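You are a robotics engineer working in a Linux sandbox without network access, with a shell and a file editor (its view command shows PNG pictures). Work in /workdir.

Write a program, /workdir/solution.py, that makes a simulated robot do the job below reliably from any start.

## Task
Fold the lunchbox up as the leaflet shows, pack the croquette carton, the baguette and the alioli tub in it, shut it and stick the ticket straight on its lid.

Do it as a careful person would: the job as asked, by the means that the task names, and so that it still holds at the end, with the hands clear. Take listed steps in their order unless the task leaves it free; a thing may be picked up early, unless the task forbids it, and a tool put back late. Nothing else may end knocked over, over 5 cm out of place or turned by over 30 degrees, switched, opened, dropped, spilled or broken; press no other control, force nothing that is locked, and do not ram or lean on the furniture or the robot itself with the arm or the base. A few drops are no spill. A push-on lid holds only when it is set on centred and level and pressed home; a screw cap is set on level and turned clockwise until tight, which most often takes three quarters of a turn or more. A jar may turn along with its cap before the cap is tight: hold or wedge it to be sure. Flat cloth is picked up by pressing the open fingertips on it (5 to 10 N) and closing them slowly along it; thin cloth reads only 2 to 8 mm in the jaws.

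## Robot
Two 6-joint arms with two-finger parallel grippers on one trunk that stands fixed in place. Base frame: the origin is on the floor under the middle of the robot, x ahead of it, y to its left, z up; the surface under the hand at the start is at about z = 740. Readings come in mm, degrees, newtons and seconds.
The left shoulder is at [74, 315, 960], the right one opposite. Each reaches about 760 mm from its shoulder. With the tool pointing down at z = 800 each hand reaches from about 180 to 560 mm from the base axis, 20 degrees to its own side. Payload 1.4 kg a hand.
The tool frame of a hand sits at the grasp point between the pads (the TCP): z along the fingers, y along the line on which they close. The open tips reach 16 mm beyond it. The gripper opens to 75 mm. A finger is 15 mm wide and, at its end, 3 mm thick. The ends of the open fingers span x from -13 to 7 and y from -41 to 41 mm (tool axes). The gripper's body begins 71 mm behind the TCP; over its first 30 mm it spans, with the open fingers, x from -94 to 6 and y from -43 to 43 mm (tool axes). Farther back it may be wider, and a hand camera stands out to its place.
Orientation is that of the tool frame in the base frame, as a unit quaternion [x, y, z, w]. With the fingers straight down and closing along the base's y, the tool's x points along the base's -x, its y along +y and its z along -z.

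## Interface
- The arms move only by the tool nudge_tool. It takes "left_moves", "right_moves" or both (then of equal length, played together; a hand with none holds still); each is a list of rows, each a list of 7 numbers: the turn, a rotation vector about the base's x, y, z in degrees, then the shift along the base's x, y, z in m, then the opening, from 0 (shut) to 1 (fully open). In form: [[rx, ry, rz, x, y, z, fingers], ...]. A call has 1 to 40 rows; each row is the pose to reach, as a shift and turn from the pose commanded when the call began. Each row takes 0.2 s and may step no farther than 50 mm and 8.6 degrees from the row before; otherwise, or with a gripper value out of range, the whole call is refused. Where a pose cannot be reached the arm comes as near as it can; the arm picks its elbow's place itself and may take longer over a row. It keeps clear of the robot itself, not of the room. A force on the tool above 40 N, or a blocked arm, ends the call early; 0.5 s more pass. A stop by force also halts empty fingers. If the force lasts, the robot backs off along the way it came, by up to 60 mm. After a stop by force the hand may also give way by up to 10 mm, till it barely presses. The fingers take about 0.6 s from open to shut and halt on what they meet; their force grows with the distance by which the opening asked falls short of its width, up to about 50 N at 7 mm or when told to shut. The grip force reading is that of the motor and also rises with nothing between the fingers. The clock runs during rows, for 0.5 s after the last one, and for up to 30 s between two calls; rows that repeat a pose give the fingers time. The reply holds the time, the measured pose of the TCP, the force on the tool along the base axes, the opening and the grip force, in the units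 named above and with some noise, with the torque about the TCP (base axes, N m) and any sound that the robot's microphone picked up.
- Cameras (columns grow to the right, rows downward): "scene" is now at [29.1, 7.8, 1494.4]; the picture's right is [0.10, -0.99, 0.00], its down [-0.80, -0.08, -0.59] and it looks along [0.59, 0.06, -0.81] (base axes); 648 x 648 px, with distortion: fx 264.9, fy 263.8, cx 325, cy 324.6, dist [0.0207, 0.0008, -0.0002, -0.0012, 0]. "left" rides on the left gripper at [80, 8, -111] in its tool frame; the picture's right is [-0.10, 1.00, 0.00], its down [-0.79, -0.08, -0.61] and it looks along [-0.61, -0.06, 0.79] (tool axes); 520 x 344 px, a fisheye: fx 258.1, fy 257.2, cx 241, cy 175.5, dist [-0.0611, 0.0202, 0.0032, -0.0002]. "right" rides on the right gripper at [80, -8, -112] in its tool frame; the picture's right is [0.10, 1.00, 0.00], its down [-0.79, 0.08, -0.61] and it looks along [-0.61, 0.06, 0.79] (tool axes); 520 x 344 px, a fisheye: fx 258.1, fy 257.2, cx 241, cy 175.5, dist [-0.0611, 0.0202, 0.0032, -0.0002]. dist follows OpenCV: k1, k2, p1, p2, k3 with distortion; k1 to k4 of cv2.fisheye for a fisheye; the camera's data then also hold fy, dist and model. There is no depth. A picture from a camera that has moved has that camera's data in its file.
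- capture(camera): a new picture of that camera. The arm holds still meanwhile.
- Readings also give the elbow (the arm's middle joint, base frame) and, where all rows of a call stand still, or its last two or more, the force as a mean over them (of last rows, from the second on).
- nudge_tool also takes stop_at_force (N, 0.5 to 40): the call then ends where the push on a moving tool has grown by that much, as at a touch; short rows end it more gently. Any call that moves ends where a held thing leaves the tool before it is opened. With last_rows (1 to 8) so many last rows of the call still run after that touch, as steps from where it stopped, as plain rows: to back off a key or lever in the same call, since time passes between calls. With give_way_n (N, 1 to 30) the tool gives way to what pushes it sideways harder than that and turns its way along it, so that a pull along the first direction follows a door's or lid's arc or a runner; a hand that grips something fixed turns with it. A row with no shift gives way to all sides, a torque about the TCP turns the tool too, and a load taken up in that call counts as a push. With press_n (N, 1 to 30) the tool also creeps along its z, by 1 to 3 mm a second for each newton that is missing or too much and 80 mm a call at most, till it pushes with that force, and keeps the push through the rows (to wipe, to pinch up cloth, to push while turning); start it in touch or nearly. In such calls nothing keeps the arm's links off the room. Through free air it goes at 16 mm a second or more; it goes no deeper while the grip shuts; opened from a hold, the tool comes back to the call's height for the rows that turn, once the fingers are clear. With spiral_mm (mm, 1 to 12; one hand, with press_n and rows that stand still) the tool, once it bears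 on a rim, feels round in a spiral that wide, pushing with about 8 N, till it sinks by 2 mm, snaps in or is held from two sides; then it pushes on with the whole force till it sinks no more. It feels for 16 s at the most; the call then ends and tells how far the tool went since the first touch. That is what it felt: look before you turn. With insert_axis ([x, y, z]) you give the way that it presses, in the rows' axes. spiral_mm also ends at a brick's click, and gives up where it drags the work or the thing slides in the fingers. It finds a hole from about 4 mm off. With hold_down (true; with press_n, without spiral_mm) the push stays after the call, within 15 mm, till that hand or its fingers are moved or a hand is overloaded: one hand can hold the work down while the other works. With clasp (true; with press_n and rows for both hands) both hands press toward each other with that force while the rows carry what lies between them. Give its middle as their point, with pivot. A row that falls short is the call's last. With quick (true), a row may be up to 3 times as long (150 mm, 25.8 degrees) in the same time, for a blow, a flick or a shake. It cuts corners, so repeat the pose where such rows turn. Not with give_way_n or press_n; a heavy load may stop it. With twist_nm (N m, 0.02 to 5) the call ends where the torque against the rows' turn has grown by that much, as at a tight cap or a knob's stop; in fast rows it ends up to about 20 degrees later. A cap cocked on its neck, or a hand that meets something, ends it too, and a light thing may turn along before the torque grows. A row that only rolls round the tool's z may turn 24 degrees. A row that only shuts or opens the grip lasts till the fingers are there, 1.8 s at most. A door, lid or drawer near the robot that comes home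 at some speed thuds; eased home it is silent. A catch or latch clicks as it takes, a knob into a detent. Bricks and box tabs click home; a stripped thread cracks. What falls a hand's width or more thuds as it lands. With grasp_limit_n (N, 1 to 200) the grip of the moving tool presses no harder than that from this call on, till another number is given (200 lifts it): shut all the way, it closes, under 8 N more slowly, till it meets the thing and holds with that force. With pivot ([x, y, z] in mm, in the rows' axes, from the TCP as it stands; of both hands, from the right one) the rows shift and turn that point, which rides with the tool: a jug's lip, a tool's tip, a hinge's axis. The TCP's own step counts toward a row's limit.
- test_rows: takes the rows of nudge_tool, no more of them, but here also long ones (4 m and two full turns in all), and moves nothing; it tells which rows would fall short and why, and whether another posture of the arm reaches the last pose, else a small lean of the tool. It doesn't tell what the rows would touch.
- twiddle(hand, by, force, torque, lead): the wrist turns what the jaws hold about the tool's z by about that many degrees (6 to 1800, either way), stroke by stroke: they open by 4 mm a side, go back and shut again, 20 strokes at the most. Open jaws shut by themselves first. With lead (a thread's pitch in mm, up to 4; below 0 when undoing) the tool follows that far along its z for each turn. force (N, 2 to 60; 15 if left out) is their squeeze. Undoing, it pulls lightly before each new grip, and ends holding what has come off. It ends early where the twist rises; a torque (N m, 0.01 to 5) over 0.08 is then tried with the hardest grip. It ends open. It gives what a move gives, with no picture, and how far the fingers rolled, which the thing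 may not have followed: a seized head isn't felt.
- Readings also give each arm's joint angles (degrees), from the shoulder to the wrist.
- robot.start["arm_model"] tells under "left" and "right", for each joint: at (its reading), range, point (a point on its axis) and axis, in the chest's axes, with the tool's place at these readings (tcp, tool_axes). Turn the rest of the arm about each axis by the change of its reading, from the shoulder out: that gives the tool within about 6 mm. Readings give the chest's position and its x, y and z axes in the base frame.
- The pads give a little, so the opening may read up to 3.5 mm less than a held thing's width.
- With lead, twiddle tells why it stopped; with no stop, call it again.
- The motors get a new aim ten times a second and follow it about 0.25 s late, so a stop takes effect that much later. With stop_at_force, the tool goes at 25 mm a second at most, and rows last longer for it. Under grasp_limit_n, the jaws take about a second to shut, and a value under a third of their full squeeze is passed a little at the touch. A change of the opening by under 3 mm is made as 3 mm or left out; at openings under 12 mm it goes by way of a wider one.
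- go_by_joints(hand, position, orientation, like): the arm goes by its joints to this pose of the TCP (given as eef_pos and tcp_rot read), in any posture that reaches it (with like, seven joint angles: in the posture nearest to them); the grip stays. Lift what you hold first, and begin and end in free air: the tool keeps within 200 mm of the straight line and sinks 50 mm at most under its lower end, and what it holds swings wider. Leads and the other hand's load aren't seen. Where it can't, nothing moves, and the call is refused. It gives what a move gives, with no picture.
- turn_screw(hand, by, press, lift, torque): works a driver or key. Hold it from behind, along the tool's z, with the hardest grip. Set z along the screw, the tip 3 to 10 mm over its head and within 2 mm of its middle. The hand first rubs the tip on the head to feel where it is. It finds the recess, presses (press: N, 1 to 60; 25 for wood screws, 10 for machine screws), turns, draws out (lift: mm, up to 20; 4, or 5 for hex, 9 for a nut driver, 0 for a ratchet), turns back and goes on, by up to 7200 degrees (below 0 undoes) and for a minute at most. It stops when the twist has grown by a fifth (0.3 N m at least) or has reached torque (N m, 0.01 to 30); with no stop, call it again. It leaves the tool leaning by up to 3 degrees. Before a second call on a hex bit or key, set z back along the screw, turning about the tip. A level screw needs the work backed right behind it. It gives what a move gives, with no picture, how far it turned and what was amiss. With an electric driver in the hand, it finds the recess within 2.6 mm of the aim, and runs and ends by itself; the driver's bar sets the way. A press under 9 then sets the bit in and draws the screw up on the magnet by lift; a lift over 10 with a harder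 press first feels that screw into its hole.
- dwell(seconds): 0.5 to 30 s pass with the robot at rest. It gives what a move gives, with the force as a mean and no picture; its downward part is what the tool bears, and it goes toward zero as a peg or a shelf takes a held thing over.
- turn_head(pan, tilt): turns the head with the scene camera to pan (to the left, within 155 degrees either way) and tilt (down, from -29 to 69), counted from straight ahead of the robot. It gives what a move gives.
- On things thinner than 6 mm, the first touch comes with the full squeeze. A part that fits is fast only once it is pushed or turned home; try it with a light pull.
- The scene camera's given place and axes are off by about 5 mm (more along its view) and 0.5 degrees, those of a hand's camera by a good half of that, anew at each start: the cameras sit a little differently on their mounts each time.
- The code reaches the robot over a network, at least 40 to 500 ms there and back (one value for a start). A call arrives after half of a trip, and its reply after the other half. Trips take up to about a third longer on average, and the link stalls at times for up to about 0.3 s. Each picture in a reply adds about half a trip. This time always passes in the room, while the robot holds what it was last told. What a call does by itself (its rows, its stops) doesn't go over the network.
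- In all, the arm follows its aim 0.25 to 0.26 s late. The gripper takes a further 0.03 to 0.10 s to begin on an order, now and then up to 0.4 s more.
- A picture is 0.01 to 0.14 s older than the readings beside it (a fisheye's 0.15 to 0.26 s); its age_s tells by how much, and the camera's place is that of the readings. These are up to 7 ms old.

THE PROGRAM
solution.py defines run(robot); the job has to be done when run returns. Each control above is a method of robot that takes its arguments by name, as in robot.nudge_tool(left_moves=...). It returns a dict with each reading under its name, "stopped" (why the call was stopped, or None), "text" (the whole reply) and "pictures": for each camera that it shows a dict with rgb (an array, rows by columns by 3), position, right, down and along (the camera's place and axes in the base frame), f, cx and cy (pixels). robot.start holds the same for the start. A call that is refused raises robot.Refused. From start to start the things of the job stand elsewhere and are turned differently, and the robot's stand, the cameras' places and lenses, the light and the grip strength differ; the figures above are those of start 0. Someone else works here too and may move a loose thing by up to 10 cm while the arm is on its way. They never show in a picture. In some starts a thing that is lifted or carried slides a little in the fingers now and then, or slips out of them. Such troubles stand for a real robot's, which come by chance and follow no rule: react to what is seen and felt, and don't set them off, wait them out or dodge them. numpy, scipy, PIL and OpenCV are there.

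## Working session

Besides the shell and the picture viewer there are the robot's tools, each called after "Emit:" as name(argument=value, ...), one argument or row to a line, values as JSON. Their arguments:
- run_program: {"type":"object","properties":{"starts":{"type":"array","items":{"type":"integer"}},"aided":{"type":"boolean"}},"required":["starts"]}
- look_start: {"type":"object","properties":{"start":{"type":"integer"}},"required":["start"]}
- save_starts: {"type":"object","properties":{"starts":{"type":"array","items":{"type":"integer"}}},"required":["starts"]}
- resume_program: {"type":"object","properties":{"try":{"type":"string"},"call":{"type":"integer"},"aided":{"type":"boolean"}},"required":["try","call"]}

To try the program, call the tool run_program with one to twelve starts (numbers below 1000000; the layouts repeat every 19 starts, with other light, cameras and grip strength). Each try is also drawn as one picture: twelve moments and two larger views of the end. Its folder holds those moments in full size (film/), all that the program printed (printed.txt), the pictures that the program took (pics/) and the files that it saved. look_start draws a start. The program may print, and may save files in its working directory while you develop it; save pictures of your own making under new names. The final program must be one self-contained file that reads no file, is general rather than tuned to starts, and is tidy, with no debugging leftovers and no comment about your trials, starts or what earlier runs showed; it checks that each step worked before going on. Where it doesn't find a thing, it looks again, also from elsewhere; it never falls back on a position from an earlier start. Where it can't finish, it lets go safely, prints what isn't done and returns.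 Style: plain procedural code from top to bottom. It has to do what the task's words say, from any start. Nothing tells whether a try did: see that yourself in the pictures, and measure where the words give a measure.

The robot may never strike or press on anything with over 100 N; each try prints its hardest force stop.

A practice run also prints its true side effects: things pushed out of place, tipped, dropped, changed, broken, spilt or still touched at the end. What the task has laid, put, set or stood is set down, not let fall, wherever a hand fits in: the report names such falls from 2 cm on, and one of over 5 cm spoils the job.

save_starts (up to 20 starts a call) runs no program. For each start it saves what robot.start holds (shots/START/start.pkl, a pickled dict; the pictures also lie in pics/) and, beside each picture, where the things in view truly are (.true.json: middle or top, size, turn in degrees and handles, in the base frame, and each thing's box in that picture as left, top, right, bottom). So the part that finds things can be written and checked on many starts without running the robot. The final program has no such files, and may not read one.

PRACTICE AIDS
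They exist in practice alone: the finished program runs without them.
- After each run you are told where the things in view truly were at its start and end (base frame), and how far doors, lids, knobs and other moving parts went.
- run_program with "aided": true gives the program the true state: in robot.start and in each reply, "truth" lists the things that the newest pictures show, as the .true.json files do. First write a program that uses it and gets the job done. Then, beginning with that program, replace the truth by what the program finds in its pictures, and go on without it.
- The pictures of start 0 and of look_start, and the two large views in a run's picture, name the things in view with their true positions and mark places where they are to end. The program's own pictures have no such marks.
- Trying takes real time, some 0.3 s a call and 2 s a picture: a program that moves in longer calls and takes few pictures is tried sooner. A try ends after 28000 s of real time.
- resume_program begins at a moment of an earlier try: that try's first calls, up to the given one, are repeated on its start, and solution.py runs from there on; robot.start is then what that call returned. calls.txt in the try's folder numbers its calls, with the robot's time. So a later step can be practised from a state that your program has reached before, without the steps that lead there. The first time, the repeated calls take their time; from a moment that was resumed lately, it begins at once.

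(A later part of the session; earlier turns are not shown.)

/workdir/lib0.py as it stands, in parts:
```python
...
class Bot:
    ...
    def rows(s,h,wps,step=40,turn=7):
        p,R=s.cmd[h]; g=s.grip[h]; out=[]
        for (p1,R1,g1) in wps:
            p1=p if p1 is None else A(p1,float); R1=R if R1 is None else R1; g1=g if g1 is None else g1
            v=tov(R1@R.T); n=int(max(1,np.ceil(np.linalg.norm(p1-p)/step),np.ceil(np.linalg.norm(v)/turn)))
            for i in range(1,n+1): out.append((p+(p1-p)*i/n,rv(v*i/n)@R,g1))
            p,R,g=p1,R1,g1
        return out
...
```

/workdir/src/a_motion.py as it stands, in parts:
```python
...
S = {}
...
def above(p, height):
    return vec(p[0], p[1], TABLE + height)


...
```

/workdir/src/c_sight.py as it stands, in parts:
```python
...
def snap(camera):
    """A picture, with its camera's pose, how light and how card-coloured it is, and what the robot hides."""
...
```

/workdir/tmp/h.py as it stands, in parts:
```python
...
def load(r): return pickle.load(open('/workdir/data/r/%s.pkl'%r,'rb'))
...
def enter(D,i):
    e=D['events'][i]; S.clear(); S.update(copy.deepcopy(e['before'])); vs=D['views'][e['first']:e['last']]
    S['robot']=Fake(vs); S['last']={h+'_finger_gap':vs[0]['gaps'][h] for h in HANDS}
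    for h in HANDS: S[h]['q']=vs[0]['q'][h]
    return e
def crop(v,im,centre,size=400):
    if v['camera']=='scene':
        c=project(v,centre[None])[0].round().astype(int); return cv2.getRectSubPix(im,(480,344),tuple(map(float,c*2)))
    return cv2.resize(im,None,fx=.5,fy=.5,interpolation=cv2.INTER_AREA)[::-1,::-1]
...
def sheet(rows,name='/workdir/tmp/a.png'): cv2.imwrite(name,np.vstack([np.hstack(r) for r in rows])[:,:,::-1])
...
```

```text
truly, at the start (base frame, mm): lunchbox middle [315.0, -8.0, 741.0], turned -85.0 degrees; croquette carton middle [628.0, 435.0, 756.0], turned 79.0 degrees; lunchbox inside top [319.0, -7.0, 743.0], turned -85.0 degrees; baguette middle [445.0, 270.0, 755.0], turned -60.0 degrees; alioli tub middle [619.0, 202.0, 762.0], turned 127.0 degrees; ticket middle [523.0, -338.0, 815.0], turned -83.0 degrees; lunchbox front wall middle [223.0, -16.0, 741.0], turned to 0.0 degrees (shut 90.0, open 0.0); lunchbox right front ear middle [236.0, -143.0, 741.0], turned to -0.0 degrees (shut 90.0, open 0.0); lunchbox right outer wall middle [328.0, -142.0, 741.0], turned to 0.0 degrees (shut 90.0, open 0.0); lunchbox back wall middle [408.0, 1.0, 741.0], turned to -0.0 degrees (shut 90.0, open 0.0); lunchbox right wall top middle [331.0, -177.0, 741.0], turned to 0.0 degrees (shut 90.0, open 0.0); lunchbox left front ear middle [212.0, 111.0, 741.0], turned to -0.0 degrees (shut 90.0, open 0.0); lunchbox left outer wall middle [303.0, 127.0, 741.0], turned to 0.0 degrees (shut 90.0, open 0.0); lunchbox right back ear middle [418.0, -126.0, 741.0], turned to 0.0 degrees (shut 90.0, open 0.0); lunchbox right inner wall middle [334.0, -211.0, 741.0], turned to 0.0 degrees (shut 90.0, open 0.0); lunchbox left wall top middle [299.0, 161.0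, 741.0], turned to 0.0 degrees (shut 90.0, open 0.0)
truly, at the end (base frame, mm): ticket middle [391.0, -23.0, 804.0], turned -89.0 degrees; label feeder middle [566.0, -333.0, 777.0], turned -83.0 degrees; lunchbox left wall top middle [384.0, 99.0, 804.0], turned to 92.4 degrees (shut 90.0, open 0.0); lunchbox right wall top middle [393.0, -101.0, 804.0], turned to 93.2 degrees (shut 90.0, open 0.0); lunchbox left outer wall middle [384.0, 102.0, 773.0], turned to 89.6 degrees (shut 90.0, open 0.0); lunchbox right outer wall middle [393.0, -104.0, 773.0], turned to 89.6 degrees (shut 90.0, open 0.0); lunchbox left inner wall middle [385.0, 95.0, 773.0], turned to 86.9 degrees (shut 90.0, open 0.0); lunchbox left lid wing middle [385.0, 91.0, 779.0], turned to 89.0 degrees (shut 90.0, open 0.0); lunchbox right inner wall middle [392.0, -97.0, 773.0], turned to 86.1 degrees (shut 90.0, open 0.0); lunchbox right lid wing middle [393.0, -93.0, 779.0], turned to 89.0 degrees (shut 90.0, open 0.0)
truly, parts that move: lunchbox front wall turns from 90 (shut) to 0 (open) degrees: 0 at the start, 0 to 124.5 on the way, 89.3 at the end; lunchbox right front ear turns from 90 (shut) to 0 (open) degrees: -0 at the start, -0 to 172 on the way, 89.5 at the end; lunchbox right outer wall turns from 90 (shut) to 0 (open) degrees: 0 at the start, 0 to 90.4 on the way, 89.6 at the end; lunchbox back wall turns from 90 (shut) to 0 (open) degrees: -0 at the start, -0 to 91.2 on the way, 91 at the end; lunchbox right wall top turns from 90 (shut) to 0 (open) degrees: 0 at the start, 0 to 98.6 on the way, 93.2 at the end; lunchbox left front ear turns from 90 (shut) to 0 (open) degrees: -0 at the start, -0.3 to 172 on the way, 89.5 at the end; lunchbox left outer wall turns from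 90 (shut) to 0 (open) degrees: 0 at the start, 0 to 90.4 on the way, 89.6 at the end; lunchbox right back ear turns from 90 (shut) to 0 (open) degrees: 0 at the start, 0 to 172 on the way, 89.6 at the end

start 110: the program ran to its end; ended at 1498 s after 905 calls; force stops 0; side effects: none; picture: runs/098_start110/film.png
truly, at the start (base frame, mm): lunchbox middle [376.0, -50.0, 741.0], turned -106.0 degrees; croquette carton middle [646.0, 148.0, 756.0], turned -68.0 degrees; lunchbox inside top [380.0, -52.0, 743.0], turned -106.0 degrees; baguette middle [417.0, 315.0, 755.0], turned 68.0 degrees; alioli tub middle [589.0, 343.0, 762.0], turned 121.0 degrees; ticket middle [568.0, -440.0, 815.0], turned -108.0 degrees; lunchbox right outer wall middle [338.0, -180.0, 741.0], turned to 0.0 degrees (shut 90.0, open 0.0); lunchbox right front ear middle [252.0, -147.0, 741.0], turned to -0.0 degrees (shut 90.0, open 0.0); lunchbox left front ear middle [324.0, 98.0, 741.0], turned to -0.0 degrees (shut 90.0, open 0.0); lunchbox left inner wall middle [434.0, 145.0, 741.0], turned to 0.0 degrees (shut 90.0, open 0.0); lunchbox right wall top middle [328.0, -213.0, 741.0], turned to 0.0 degrees (shut 90.0, open 0.0); lunchbox left wall top middle [424.0, 112.0, 741.0], turned to 0.0 degrees (shut 90.0, open 0.0); lunchbox front wall middle [287.0, -24.0, 741.0], turned to 0.0 degrees (shut 90.0, open 0.0); lunchbox left outer wall middle [414.0, 79.0, 741.0], turned to 0.0 degrees (shut 90.0, open 0.0); lunchbox right inner wall middle [318.0, -246.0, 741.0], turned to 0.0 degrees (shut 90.0, open 0.0); lunchbox right back ear middle [428.0, -199.0, 741.0], turned to 0.0 degrees (shut 90.0, open 0.0)
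truly, at the end (base frame, mm): ticket middle [385.0, -23.0, 804.0], turned -90.0 degrees; lunchbox right wall top middle [381.0, -100.0, 804.0], turned to 93.0 degrees (shut 90.0, open 0.0); lunchbox left wall top middle [380.0, 101.0, 804.0], turned to 93.6 degrees (shut 90.0, open 0.0); lunchbox right outer wall middle [381.0, -103.0, 773.0], turned to 89.6 degrees (shut 90.0, open 0.0); lunchbox left outer wall middle [380.0, 104.0, 773.0], turned to 89.6 degrees (shut 90.0, open 0.0); lunchbox right inner wall middle [381.0, -96.0, 773.0], turned to 86.3 degrees (shut 90.0, open 0.0); lunchbox right lid wing middle [381.0, -92.0, 779.0], turned to 89.0 degrees (shut 90.0, open 0.0); lunchbox left inner wall middle [380.0, 97.0, 773.0], turned to 85.7 degrees (shut 90.0, open 0.0); lunchbox left lid wing middle [380.0, 93.0, 779.0], turned to 89.0 degrees (shut 90.0, open 0.0); label feeder middle [609.0, -453.0, 777.0], turned -108.0 degrees
truly, parts that move: lunchbox right outer wall turns from 90 (shut) to 0 (open) degrees: 0 at the start, 0 to 90.4 on the way, 89.6 at the end; lunchbox right front ear turns from 90 (shut) to 0 (open) degrees: -0 at the start, -0 to 165.6 on the way, 89.5 at the end; lunchbox left front ear turns from 90 (shut) to 0 (open) degrees: -0 at the start, -0 to 172 on the way, 89.5 at the end; lunchbox left inner wall turns from 90 (shut) to 0 (open) degrees: 0 at the start, 0 to 106.9 on the way, 85.7 at the end; lunchbox right wall top turns from 90 (shut) to 0 (open) degrees: 0 at the start, 0 to 99.8 on the way, 93 at the end; lunchbox left wall top turns from 90 (shut) to 0 (open) degrees: 0 at the start, 0 to 98.4 on the way, 93.6 at the end; lunchbox front wall turns from 90 (shut) to 0 (open) degrees: 0 at the start, 0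 to 125.3 on the way, 89.2 at the end; lunchbox left outer wall turns from 90 (shut) to 0 (open) degrees: 0 at the start, 0 to 90.4 on the way, 89.6 at the end

start 111: the program ran to its end; ended at 1262 s after 900 calls; force stops 0; side effects: none; picture: runs/098_start111/film.png
truly, at the start (base frame, mm): lunchbox middle [255.0, -33.0, 741.0], turned -77.0 degrees; croquette carton middle [397.0, 320.0, 756.0], turned -55.0 degrees; lunchbox inside top [259.0, -32.0, 743.0], turned -77.0 degrees; baguette middle [433.0, 203.0, 755.0], turned -6.0 degrees; alioli tub middle [546.0, 368.0, 762.0], turned 117.0 degrees; ticket middle [374.0, -455.0, 815.0], turned -85.0 degrees; lunchbox right outer wall middle [286.0, -165.0, 741.0], turned to 0.0 degrees (shut 90.0, open 0.0); lunchbox right back ear middle [373.0, -136.0, 741.0], turned to 0.0 degrees (shut 90.0, open 0.0); lunchbox right wall top middle [294.0, -199.0, 741.0], turned to 0.0 degrees (shut 90.0, open 0.0); lunchbox back wall middle [346.0, -12.0, 741.0], turned to -0.0 degrees (shut 90.0, open 0.0); lunchbox right inner wall middle [302.0, -232.0, 741.0], turned to 0.0 degrees (shut 90.0, open 0.0); lunchbox right front ear middle [195.0, -178.0, 741.0], turned to -0.0 degrees (shut 90.0, open 0.0); lunchbox left lid wing middle [409.0, 121.0, 741.0], turned to 0.0 degrees (shut 90.0, open 0.0); lunchbox right lid wing middle [462.0, -103.0, 741.0], turned to 0.0 degrees (shut 90.0, open 0.0); lunchbox left back ear middle [315.0, 112.0, 741.0], turned to 0.0 degrees (shut 90.0, open 0.0); lunchbox front wall middle [165.0, -55.0, 741.0], turned to 0.0 degrees (shut 90.0, open 0.0)
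truly, at the end (base frame, mm): ticket middle [390.0, -23.0, 804.0], turned -87.0 degrees; label feeder middle [417.0, -451.0, 777.0], turned -85.0 degrees; lunchbox right wall top middle [395.0, -102.0, 804.0], turned to 92.0 degrees (shut 90.0, open 0.0); lunchbox left wall top middle [387.0, 99.0, 804.0], turned to 93.8 degrees (shut 90.0, open 0.0); lunchbox right outer wall middle [395.0, -105.0, 773.0], turned to 89.6 degrees (shut 90.0, open 0.0); lunchbox left outer wall middle [387.0, 102.0, 773.0], turned to 89.6 degrees (shut 90.0, open 0.0); lunchbox right inner wall middle [394.0, -98.0, 773.0], turned to 87.4 degrees (shut 90.0, open 0.0); lunchbox right lid wing middle [395.0, -94.0, 779.0], turned to 89.0 degrees (shut 90.0, open 0.0); lunchbox left inner wall middle [387.0, 95.0, 773.0], turned to 85.5 degrees (shut 90.0, open 0.0); lunchbox left lid wing middle [388.0, 91.0, 779.0], turned to 89.0 degrees (shut 90.0, open 0.0)
truly, parts that move: lunchbox right outer wall turns from 90 (shut) to 0 (open) degrees: 0 at the start, 0 to 90.4 on the way, 89.6 at the end; lunchbox right back ear turns from 90 (shut) to 0 (open) degrees: 0 at the start, 0 to 172 on the way, 89.6 at the end; lunchbox right wall top turns from 90 (shut) to 0 (open) degrees: 0 at the start, 0 to 99.6 on the way, 92 at the end; lunchbox back wall turns from 90 (shut) to 0 (open) degrees: -0 at the start, -0 to 91.2 on the way, 91.1 at the end; lunchbox right inner wall turns from 90 (shut) to 0 (open) degrees: 0 at the start, 0 to 106.5 on the way, 87.4 at the end; lunchbox right front ear turns from 90 (shut) to 0 (open) degrees: -0 at the start, -0 to 172 on the way, 89.5 at the end; lunchbox left lid wing turns from 90 (shut) to 0 (open) degrees: 0 at the start, -2.1 to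 148.5 on the way, 89 at the end; lunchbox right lid wing turns from 90 (shut) to 0 (open) degrees: 0 at the start, 0 to 145.4 on the way, 89 at the end
#72 make room: the croquette carton has moved
```

```bash
cd /workdir; ls runs | tail -13; python3 tmp/lg.py '098_start100' 15 120 | cut -c1-170
```

```text
097_start30
098_start100
098_start101
098_start102
098_start103
098_start104
098_start105
098_start106
098_start107
098_start108
098_start109
098_start110
098_start111
## 098_start100
===== 15 pack the croquette carton #545
match #546 s cro 0.83 [372,-34,92]
things e43 #548 s1.09 s1.09 cro[648,230,-86] err[0,-2,0] z16 t0 ali[463,394,0] err[0,-2,0] z22 t0
spot e44 #552 l0.46 s0.22 cro[648,230,-86] err[-10,-78,1] z16 t0
!! pack the croquette carton: the croquette carton has moved
guess #565 0.094493404 0.9578059071729957 | RI86 RT93
survey e45 #565 [398,-1,1] q0.96 | ERR [0,0,0] LI87 LT93
match #566 s cro 0.82 [372,-34,93]
things e46 #568 s1.08 s1.09 cro[658,305,-88] err[0,-2,-1] z16 t0 ali[463,394,0] err[0,-2,0] z22 t0
spot e47 #571 l1.07 cro[659,306,-86] err[0,-2,0] z16 t0
on top #576 l [267,301,33]e[-4,-1,0] r0F[-4,1,5] g 22.4 | RI. LI. LT.
dragged #577 l [41,270,35]e[3,-1,1] r0F[2,0,2] g 22.4 | RI86
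things e48 #580 s1.10 s1.09 cro[436,272,-85] err[1,-1,-1] z16 t0 ali[463,394,0] err[0,-2,0] z22 t0
spot e49 #583 l0.60 cro[436,272,-85] err[1,-1,-1] z16 t0
spot e50 #587 l0.47 s0.82 cro[436,272,-85] err[1,-1,-1] z16 t0
nearing #587 l [41,277,56]e[-1,-1,0] r0F[-1,0,0] g 74.8 |
spot e51 #592 l0.57 s0.68 cro[436,272,-85] err[1,-1,-1] z16 t0
nearing #592 l [41,273,39]e[-1,-2,0] r0F[0,1,1] g 74.8 |
spot e52 #597 l0.56 s0.25 cro[436,272,-85] err[1,-1,-1] z16 t0
!! pack the croquette carton: the croquette carton has moved
guess #610 0.09534247 0.9576868829337094 |
survey e53 #610 [398,-1,1] q0.96 | ERR [0,0,0] LI87 LT93
match #611 s cro 0.81 [372,-35,93]
things e54 #613 s1.10 s1.09 cro[435,272,-85] err[0,-1,-1] z16 t0 ali[463,394,0] err[0,-2,0] z22 t0
spot e55 #617 l0.60 s1.00 cro[435,272,-85] err[0,-1,-1] z16 t0
spot e56 #621 l0.49 s0.81 cro[435,272,-85] err[0,-1,-1] z16 t0
nearing #621 l [39,277,55]e[-1,-1,-1] r0F[1,1,2] g 74.8 | LI. LT.
spot e57 #629 l0.51 s0.68 cro[435,272,-85] err[0,-1,-1] z16 t0
nearing #629 l [40,273,39]e[0,-1,-1] r0F[0,1,1] g 74.8 |
spot e58 #634 l0.55 s0.25 cro[435,272,-85] err[0,-1,-1] z16 t0
nearing #634 l [40,269,21]e[0,-2,0] r0F[0,1,1] g 74.8 |
gripped #639 l [40,269,21]e[-1,-1,-1] r0F[2,0,0] g 51.3 8.4 |
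>> #640 stopped in row 6 (left hand): the held thing left the tool; the commanded pose is now the measured one
!! pack the croquette carton: something slipped out of the fingers
>> #642 stopped in row 1 (left hand): the held thing left the tool; the commanded pose is now the measured one
!! pack the croquette carton: something slipped out of the fingers
!! Not done: pack the croquette carton, pack the alioli tub, fold the lid's flaps, crease the lid, shut the lid, stick the ticket on, press the lid home
```

```bash
cd /workdir && cat tmp/h.py; ls -la runs/098_start100/ | head -20; ls data/r | head -30; df -h /workdir | tail -1
```

```text
import glob,pickle,copy,sys,time
_s=''.join(open(f).read() for f in sorted(glob.glob('/workdir/src/*.py')))
exec(compile(_s,'src','exec'))
def probe(*a): pass
np.set_printoptions(precision=1,suppress=True,linewidth=200)
def load(r): return pickle.load(open('/workdir/data/r/%s.pkl'%r,'rb'))
class Fake:
    class Refused(Exception): pass
    def __init__(s,vs): s.vs=vs
    def capture(s,camera):
        v=next(v for v in s.vs if v['camera']==camera); p=dict(v['pic']); p['rgb']=cv2.imdecode(p['rgb'],1); return dict(pictures={camera:p})
def enter(D,i):
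    e=D['events'][i]; S.clear(); S.update(copy.deepcopy(e['before'])); vs=D['views'][e['first']:e['last']]
    S['robot']=Fake(vs); S['last']={h+'_finger_gap':vs[0]['gaps'][h] for h in HANDS}
    for h in HANDS: S[h]['q']=vs[0]['q'][h]
    return e
def crop(v,im,centre,size=400):
    if v['camera']=='scene':
        c=project(v,centre[None])[0].round().astype(int); return cv2.getRectSubPix(im,(480,344),tuple(map(float,c*2)))
    return cv2.resize(im,None,fx=.5,fy=.5,interpolation=cv2.INTER_AREA)[::-1,::-1]
def overlay(v,box,folds,draw=True):
    im=cv2.resize(v['rgb'],None,fx=2,fy=2,interpolation=cv2.INTER_CUBIC)
    if draw:
        cs,_=cv2.findContours(cv2.resize(v['hidden'],None,fx=2,fy=2),cv2.RETR_LIST,cv2.CHAIN_APPROX_NONE); cv2.drawContours(im,cs,-1,(0,120,255),1)
        fr=panel_frames(box,folds); P=box_rims(fr); d=first_hit(fr,v['pose'][0],P-v['pose'][0])[0]
        ok=((1-d)*norm(P-v['pose'][0])<4)&((P-v['pose'][0])@v['pose'][1][:,2]>10)
        for p in project(v,P[ok]): cv2.circle(im,tuple((p*2+.5).round().astype(int).tolist()),1 if v['camera']=='scene' else 2,(0,255,0),-1)
    return crop(v,im,above(box,0)+vec(40,0,0))
def sheet(rows,name='/workdir/tmp/a.png'): cv2.imwrite(name,np.vstack([np.hstack(r) for r in rows])[:,:,::-1])
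Fake.dwell=lambda s,**k:None
def take(r): pass
import json
def enter_start(n):
    st=pickle.load(open('/workdir/shots/%d/start.pkl'%n,'rb'))
    class R:
        start=st
        def capture(s,camera): return dict(pictures={camera:st['pictures'][camera]})
    S.clear(); setup(R()); d={}
    for f in glob.glob('/workdir/shots/%d/pics/*.true.json'%n):
        T=json.load(open(f)); d.update({t['name']:t for t in (T if isinstance(T,list) else T['things'])})
    return d
def plan_rgb(v,low,high,h,step):
    return np.dstack([plan_view(dict(v,c=v['rgb'][:,:,k].astype(float)),'c',low,high,h,step)[0] for k in range(3)]).astype(np.uint8)[::-1,::-1].copy()
total 70956
drwxr-xr-x   4 agent agent     4096 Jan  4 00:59 .
drwxr-xr-x 177 agent agent     4096 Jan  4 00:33 ..
-rw-r--r--   1 agent agent    14123 Jan  1  1970 calls.txt
-rw-r--r--   1 agent agent     2995 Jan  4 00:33 ckpt_0.pkl
-rw-r--r--   1 agent agent     3436 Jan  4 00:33 ckpt_1.pkl
-rw-r--r--   1 agent agent     4365 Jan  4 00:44 ckpt_10.pkl
-rw-r--r--   1 agent agent     4471 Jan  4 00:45 ckpt_11.pkl
-rw-r--r--   1 agent agent     4580 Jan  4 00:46 ckpt_12.pkl
-rw-r--r--   1 agent agent     4671 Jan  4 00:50 ckpt_13.pkl
-rw-r--r--   1 agent agent     4768 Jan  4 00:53 ckpt_14.pkl
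-rw-r--r--   1 agent agent     4788 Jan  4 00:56 ckpt_15.pkl
-rw-r--r--   1 agent agent     3712 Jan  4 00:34 ckpt_2.pkl
-rw-r--r--   1 agent agent     3715 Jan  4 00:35 ckpt_3.pkl
-rw-r--r--   1 agent agent     4126 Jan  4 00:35 ckpt_4.pkl
-rw-r--r--   1 agent agent     4167 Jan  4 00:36 ckpt_5.pkl
-rw-r--r--   1 agent agent     4209 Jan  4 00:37 ckpt_6.pkl
-rw-r--r--   1 agent agent     4281 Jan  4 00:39 ckpt_7.pkl
-rw-r--r--   1 agent agent     4283 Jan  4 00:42 ckpt_8.pkl
-rw-r--r--   1 agent agent     4325 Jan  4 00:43 ckpt_9.pkl
072_16.pkl
074_5.pkl
078_5.pkl
080_5.pkl
081_5.pkl
083_2.pkl
083_6.pkl
083_8.pkl
092_38.pkl
093_55.pkl
094_23.pkl
/dev/vda        252G  7.1G   75G   9% /
```

```bash
cd /workdir && python3 tmp/lg.py '098_start105' 14 22 'things|spot e[0-9]+ #4|gripped|dragged|down' | cut -c1-190;  python3 tmp/lg.py '098_start104' 19 30 | cut -c1-170
```

```text
## 098_start105
things e32 #477 s1.52 s1.10 s1.09 bag[527,276,-92] err[-2,-1,-1] z15 t0 cro[446,447,-90] err[-1,0,-1] z16 t0 ali[592,488,0] err[-2,-1,0] z22 t0
spot e33 #481 l0.14 s0.08 bag[527,276,-92] err[-71,-51,-1] z15 t0
!! pack the baguette: the baguette has moved
things e35 #497 s1.45 s1.10 s1.09 bag[596,326,86] err[-2,-1,-3] z15 t0 cro[446,447,-90] err[-1,0,-1] z16 t0 ali[592,488,0] err[-2,-1,0] z22 t0
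dragged #504 l [16,273,19]e[-20,2,-14] r4F[1,0,-1] g 22.1 | LI86 LT94
things e37 #507 s1.45 s1.10 s1.09 bag[596,326,86] err[-3,-1,-2] z15 t0 cro[446,447,-90] err[-1,0,-1] z16 t0 ali[592,488,0] err[-2,-1,0] z22 t0
dragged #517 l [18,274,22]e[-19,2,-12] r4F[1,0,-1] g 22.3 |
things e39 #520 s1.44 s1.10 s1.09 bag[596,326,86] err[-3,-1,-2] z15 t0 cro[446,447,-90] err[-1,0,-1] z16 t0 ali[592,488,0] err[-2,-1,0] z22 t0
dragged #530 l [16,273,20]e[-20,1,-13] r4F[0,1,-1] g 22.3 |
things e41 #533 s1.45 s1.09 s1.09 bag[596,326,86] err[-3,-1,-2] z15 t0 cro[446,447,-90] err[-1,0,-1] z16 t0 ali[592,488,0] err[-2,-1,0] z22 t0
dragged #541 l [17,273,22]e[-19,2,-12] r4F[1,1,-1] g 22.1 |
things e43 #544 s1.45 s1.10 s1.09 bag[596,326,86] err[-3,-1,-2] z15 t0 cro[446,447,-90] err[-1,0,-1] z16 t0 ali[592,488,0] err[-2,-1,0] z22 t0
dragged #554 l [17,273,21]e[-20,1,-12] r4F[0,-1,-2] g 22.3 |
things e45 #557 s1.45 s1.10 s1.09 bag[596,326,86] err[-3,-1,-2] z15 t0 cro[446,447,-90] err[-1,0,-1] z16 t0 ali[592,488,0] err[-2,-1,0] z22 t0
dragged #564 l [18,274,22]e[-18,2,-11] r4F[1,0,-1] g 22.3 |
!! pack the baguette: the baguette is out of reach
things e48 #581 s1.45 s1.10 s1.09 bag[597,326,86] err[-2,-1,-2] z15 t0 cro[446,447,-90] err[-1,0,-1] z16 t0 ali[592,488,0] err[-2,-1,0] z22 t0
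dragged #588 l [17,274,21]e[-20,2,-12] r4F[1,0,-1] g 22.3 |
things e50 #591 s1.45 s1.10 s1.09 bag[596,326,86] err[-2,-1,-2] z15 t0 cro[446,447,-90] err[-1,0,-1] z16 t0 ali[592,488,0] err[-2,-1,0] z22 t0
dragged #600 l [17,275,20]e[-20,3,-13] r4F[2,1,-1] g 22.3 |
things e52 #603 s1.45 s1.10 s1.09 bag[596,326,86] err[-3,-1,-2] z15 t0 cro[446,447,-90] err[-1,0,-1] z16 t0 ali[592,488,0] err[-2,-1,0] z22 t0
dragged #612 l [17,274,21]e[-20,2,-12] r4F[2,0,-1] g 22.3 |
## 098_start104
===== 19 shut the lid #764
backed #767 l [66,13,47]e[2,1,0] r0F[-2,0,0] g 0.0 | [-2,0,0] LI86 LT93 LW88 lid46 RW88 tuck75
look e59 #771 [409,0,2] moved [-2,0,0] q0.59 | ERR [1,0,0] tuck+5 lid+5 right wing-5 lid51 RI87 RT93 RW83 tuck81
in box cro[-15,-31] y1 z19 t0 ali[-14,61] y57 z25 t0
astride #777 r [-33,-9,124]e[-3,-4,-3] r1F[0,0,2] g 70.0 | [-1,0,0] RW88 RI. RT.
lid 51 #780 r [-28,-6,110]e[-2,-2,2] r0F[-3,-2,0] g 56.3 l [66,12,48]e[0,0,1] r0F[-2,0,0] g 0.0 | tuck98
lid 54 #781 r [-26,-7,100]e[-2,-2,-4] r2F[0,1,2] g 49.3 l [65,11,48]e[-2,-1,1] r0F[0,0,0] g 0.0 | [-1,0,0] lid59 tuck112
lid 59 #782 r [-23,-5,95]e[3,0,-1] r1F[0,0,1] g 48.6 l [64,11,49]e[-2,-1,2] r1F[2,1,-1] g 0.0 | [-1,0,1] tuck121
lid 64 #783 r [-28,-4,89]e[3,1,-1] r1F[2,2,1] g 45.8 l [64,11,49]e[-2,-1,2] r1F[1,0,-1] g 0.0 | [-2,0,1] lid62
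lid 70 #784 r [-36,-5,84]e[3,0,-1] r1F[1,0,1] g 39.2 l [67,11,50]e[1,-1,3] r1F[3,0,0] g 0.0 | [-6,-1,1] lid67 tuck126
lid 73 #787 r [-61,-6,83]e[-1,-1,0] r1F[2,0,2] g 66.5 | [-8,-1,0] tuck103
lid 81 #789 r [-66,-7,68]e[-3,-2,-2] r1F[0,0,4] g 66.1 | [-8,-1,0] lid80 tuck98
lid 89 #791 r [-66,-7,59]e[-2,-2,2] r1F[1,0,4] g 66.1 | [-8,-1,0] lid87 tuck93
pressed #792 r [-70,-11,49]e[-6,-6,-6] r2F[0,0,17] g 66.5 | [-8,-1,0] lid91 tuck88
look e60 #800 [400,-2,2] moved [-8,-1,0] q0.94 | ERR [0,0,0] right wing-5 tuck-7 lid83 RI87 RT93 RW83
in box cro[-14,-31] y1 z19 t0
!! shut the lid: it did not take
guess #813 0.12234549 0.9568452380952381 | RW89 tuck97 RI. RT.
survey e61 #813 [401,-2,2] moved [0,-1,0] q0.96 RI87 RT93 RW83 tuck100
astride #819 r [-64,-7,65]e[-1,-2,0] r0F[-1,1,4] g 66.1 | RW89 tuck96 RI. RT.
lid 89 #820 r [-66,-4,54]e[-2,1,-3] r1F[0,1,4] g 66.1 | lid90 tuck90
pressed #821 r [-71,-8,49]e[-7,-3,-6] r2F[0,0,16] g 66.5 |
look e62 #828 [401,-2,3] q0.95 RI87 RT93 RW83
in box
```

```bash
cd /workdir && python3 tmp/lg.py '098_start108' 12 60 'squeez|press|eased|>>|look|roll 15' | cut -c1-170; python3 tmp/lg.py '098_start103' 13 80 'squeez|press|eased|>>|look|roll 1[45]' | cut -c1-170; grep -H "limit" runs/098*/log.txt | cut -c1-220
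```

```text
## 098_start108
look e42 #453 [375,-2,1] moved [-1,1,0] q0.92 | ERR [-2,-1,0] left inner+5 right inner+8 left top-6 right top-11 right front ear+3 left back ear+5 right back ear+7 back29
look e43 #465 [372,-6,1] moved [-3,-4,0] q0.74 | ERR [-1,-1,0] right top-10 right front ear+3 left top-6 left inner+5 right inner+9 back87
look e44 #479 [397,-2,0] moved [0,-2,0] q0.92 | ERR [2,-1,0] left back ear-6 left outer+10 left top-6 left inner+5 right inner+9 front90 RO33
roll 150 #507 r [21,-91,32]e[1,0,3] r1F[1,2,4] g 37.6 | [-1,2,0] LI6 LO27 LT20 RI47 RO90 RT99 back. front. LBE. RFE.
roll 158 #509 r [20,-93,17]e[0,-1,-1] r1F[1,1,3] g 31.0 | [-1,2,0] RI62
>> #510 stopped in row 4 (right hand): the held thing left the tool; the commanded pose is now the measured one
>> #512 stopped in row 5 (right hand): the held thing left the tool; the commanded pose is now the measured one
>> #515 stopped in row 2 (left hand): the force on the tool passed its limit at 51 N (the readings are from after the [-2.2, 1.1, 7.4] [-1.7, 0.3, 4.7]
squeezed #517 r [23,-98,20]e[3,2,3] r1F[0,-1,3] g 8.4 | [2,2,0] RI108 RT72
pressed #518 r [21,-97,16]e[1,3,3] r1F[0,1,19] g 9.2 | [2,2,0] RI103 RT77
>> #519 heard: click, click
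eased #519 r [20,-97,13]e[0,3,1] r1F[-2,0,20] g 13.2 | [2,2,0] RI90 RT89
pressed #520 r [20,-97,13]e[0,2,1] r1F[0,0,19] g 9.0 | [2,2,0]
look e45 #525 [400,-2,0] moved [3,0,0] q0.92 | ERR [1,-2,0] left back ear-6 left outer+10 left top-6 right inner-12 left inner+5 back88 front90 LBE83 LI11 LO37 LT14 RBE87
tip press #531 r [-22,-100,57]e[-10,-3,-11] r3F[1,0,27] g 0.0 | [-1,2,0] LI6 LO27 LT20 RI90 back. front. LBE. RBE. RFE.
look e46 #535 [401,-2,1] q0.86 | ERR [1,-2,0] left back ear-6 left outer+9 left top-6 left inner+5 right inner-12 back88 front90 LBE83 LI11 LO37 LT14 RBE87 RFE87 RI78
## 098_start103
look e34 #466 [388,-1,-2] moved [1,-1,0] q0.78 | ERR [2,-1,0] left inner+10 back89 front89 LBE86 LI13 LO23 LT17 RI87 RO90 RT93
roll 140 #493 l [17,90,40]e[-3,-1,0] r1F[0,-2,4] g 38.1 | [-2,1,-1] LI35 LO90 LT99 back. front. LBE.
roll 150 #495 l [23,90,31]e[3,-1,2] r1F[-1,-2,3] g 35.1 | [-2,1,-1] LI45
roll 158 #497 l [24,91,21]e[4,-1,2] r1F[1,-1,4] g 32.2 | [-2,1,-1] LI56
>> #498 stopped in row 6 (left hand): the held thing left the tool; the commanded pose is now the measured one
>> #500 stopped in row 3 (left hand): the held thing left the tool; the commanded pose is now the measured one
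squeezed #503 l [23,99,20]e[4,0,3] r1F[1,0,2] g 8.5 | [-1,0,-1] LI108 LT72 LO. RO.
pressed #504 l [21,99,16]e[1,-1,4] r0F[-3,0,19] g 9.2 | [-1,0,-1] LI102 LT79
>> #505 heard: click, click
eased #505 l [21,98,14]e[1,-2,2] r0F[-2,1,20] g 13.3 | [-1,0,-1] LI. LT.
pressed #506 l [21,100,14]e[1,0,2] r1F[1,2,21] g 9.0 | [-1,0,-1]
look e35 #511 [388,0,-2] moved [0,0,-1] q0.88 | ERR [1,1,0] left inner-39 left back ear-3 back89 front89 LBE86 LFE87 LI50 LO88 LT90 RO90
!! the left side sprang open
look e36 #517 [389,-1,-2] moved [0,-1,0] q0.92 | ERR [2,0,0] LI84 back. front. LO. LT. RO.
roll 140 #534 l [23,123,34]e[3,12,5] r2F[-2,13,17] g 37.2 | [4,-15,-3] LBE. LFE. LI.
roll 150 #535 l [24,123,35]e[4,14,13] r3F[-10,17,28] g 37.0 | [4,-15,-3]
roll 158 #536 l [30,122,33]e[10,16,20] r5F[-11,14,28] g 30.7 | [7,-17,-3]
squeezed #538 l [31,113,26]e[11,13,10] r4F[-1,5,5] g 0.0 | [7,-17,-3]
pressed #538 l [31,113,26]e[11,13,10] r4F[-1,5,5] g 0.0 | [7,-17,-3]
look e37 #543 [398,-18,-5] moved [9,-17,-4] q0.92 | ERR [2,1,0] left front ear-3 left inner-36 left back ear-3 back89 front89 LBE86 LFE86 LI54 LO88 LT90 RO90
!! the left side sprang open
look e38 #548 [398,-18,-5] q0.92 | ERR [2,0,0] LI68
roll 140 #566 l [27,127,42]e[7,27,9] r5F[-3,12,18] g 37.1 | [2,-6,-2] LI90 back. front. LBE. LFE.
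roll 150 #567 l [27,127,43]e[7,31,17] r6F[-10,16,23] g 36.7 | [2,-6,-2]
roll 158 #568 l [32,126,41]e[12,34,22] r7F[-11,16,28] g 30.2 | [2,-6,-2]
squeezed #570 l [37,116,36]e[17,16,19] r6F[-2,6,8] g 0.0 | [2,-6,-2] LI. LO. LT. RO.
pressed #570 l [37,116,36]e[17,16,19] r6F[-2,6,8] g 0.0 | [2,-6,-2]
look e39 #575 [399,-18,-5] moved [1,-1,0] q0.85 | ERR [1,0,1] left inner-28 left front ear-5 left back ear-5 back89 front89 LBE85 LFE84 LI62 LO90 LT90 RO90
tip press #581 l [-23,101,58]e[-11,3,-10] r2F[2,0,27] g 0.0 | [-1,0,0] LI86 LT94 back. front. LBE. LFE.
look e40 #585 [400,-18,-5] q0.92 | ERR [2,0,0] left top-3 left front ear-4 left inner-24 back89 front89 LBE86 LFE85 LI62 LT90
look e41 #593 [400,-18,-5] q0.94 | ERR [1,0,0] LI87 LT93 LO. RO. back. front. LBE. LFE.
runs/098_start101/log.txt:    >> #465 stopped in row 1 (left hand): the force on the tool passed its limit at 40 N (the readings are from after the  [-1.3, 1.5, 6.2] [-2.5, -0.9, 3.6]
runs/098_start107/log.txt:    >> #267 stopped in row 7 (left hand): the force on the tool passed its limit at 40 N (the readings are from after the  [2.5, -2.2, 4.4] [0.3, -0.7, 0.0]
runs/098_start108/log.txt:    >> #515 stopped in row 2 (left hand): the force on the tool passed its limit at 51 N (the readings are from after the  [-2.2, 1.1, 7.4] [-1.7, 0.3, 4.7]
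```

```bash
cd /workdir && for r in runs/098*; do echo -n "$r "; awk '/^=====/{s=$2} /heard/{printf "%s:%s ", s, substr($0,index($0,"heard")+6,22)}' $r/log.txt; echo; done; grep -h " q0\.[0-6]" runs/098*/log.txt | cut -c1-100; for s in 100 103 104 105 108; do cp runs/098_start$s/data.pkl data/r/098_$s.pkl; done; ls -la data/r/098*
```

```text
runs/098_start100 12: click, click 13: click, click 
runs/098_start101 12: click, click 13: click, click 
runs/098_start102 12: click, click 13: click, click 
runs/098_start103 12: click, click 13: click, click 
runs/098_start104 12: click, click 13: click, click 
runs/098_start105 12: click, click 13: click, click 
runs/098_start106 12: click, click 13: click, click 
runs/098_start107 12: click, click 13: click, click 
runs/098_start108 12: click, click 13: click, click 
runs/098_start109 12: click, click 13: click, click 
runs/098_start110 12: click, click 13: click, click 
runs/098_start111 12: click, click 13: click, click 
  look e30 #391 [356.   -3.2   1.2] moved [-13.8  -4.6   1.8] q0.65 back=87 front=66 LBE=86 LI=12 LO
  look e59 #771 [408.7  -0.2   2.4] moved [-1.7 -0.1  0.1] q0.59 LI=87 LT=93 LW=87 lid=51 RI=87 RT=9
-rw-r--r-- 1 agent agent 71150376 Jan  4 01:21 data/r/098_100.pkl
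-rw-r--r-- 1 agent agent 84230263 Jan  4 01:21 data/r/098_103.pkl
-rw-r--r-- 1 agent agent 76085825 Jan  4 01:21 data/r/098_104.pkl
-rw-r--r-- 1 agent agent 66434540 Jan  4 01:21 data/r/098_105.pkl
-rw-r--r-- 1 agent agent 86559493 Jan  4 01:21 data/r/098_108.pkl
```

```bash
cd /workdir && cat > tmp/t27.py <<'EOF'
exec(open('tmp/h.py').read())
D=load(sys.argv[1]); rows=[]
for i in map(int,sys.argv[2].split(',')):
    e=enter(D,i); name=e['args'][1]; pl=e['truth']['things'].get(name,S['things'][name]); row=[]
    for cam in (e['args'][0],'scene'):
        try: v=snap(cam)
        except StopIteration: row.append(np.zeros((344,480,3),np.uint8)); continue
        im=cv2.resize(v['rgb'],None,fx=2,fy=2,interpolation=cv2.INTER_CUBIC)
        cs,_=cv2.findContours(cv2.resize(v['hidden'],None,fx=2,fy=2),cv2.RETR_LIST,cv2.CHAIN_APPROX_NONE); cv2.drawContours(im,cs,-1,(0,120,255),1)
        row.append(crop(v,im,above(pl,0)))
    rows.append(row)
sheet(rows)
EOF
OMP_NUM_THREADS=1 python3 tmp/t27.py 098_100 49,52
```

```text
(no output)
```

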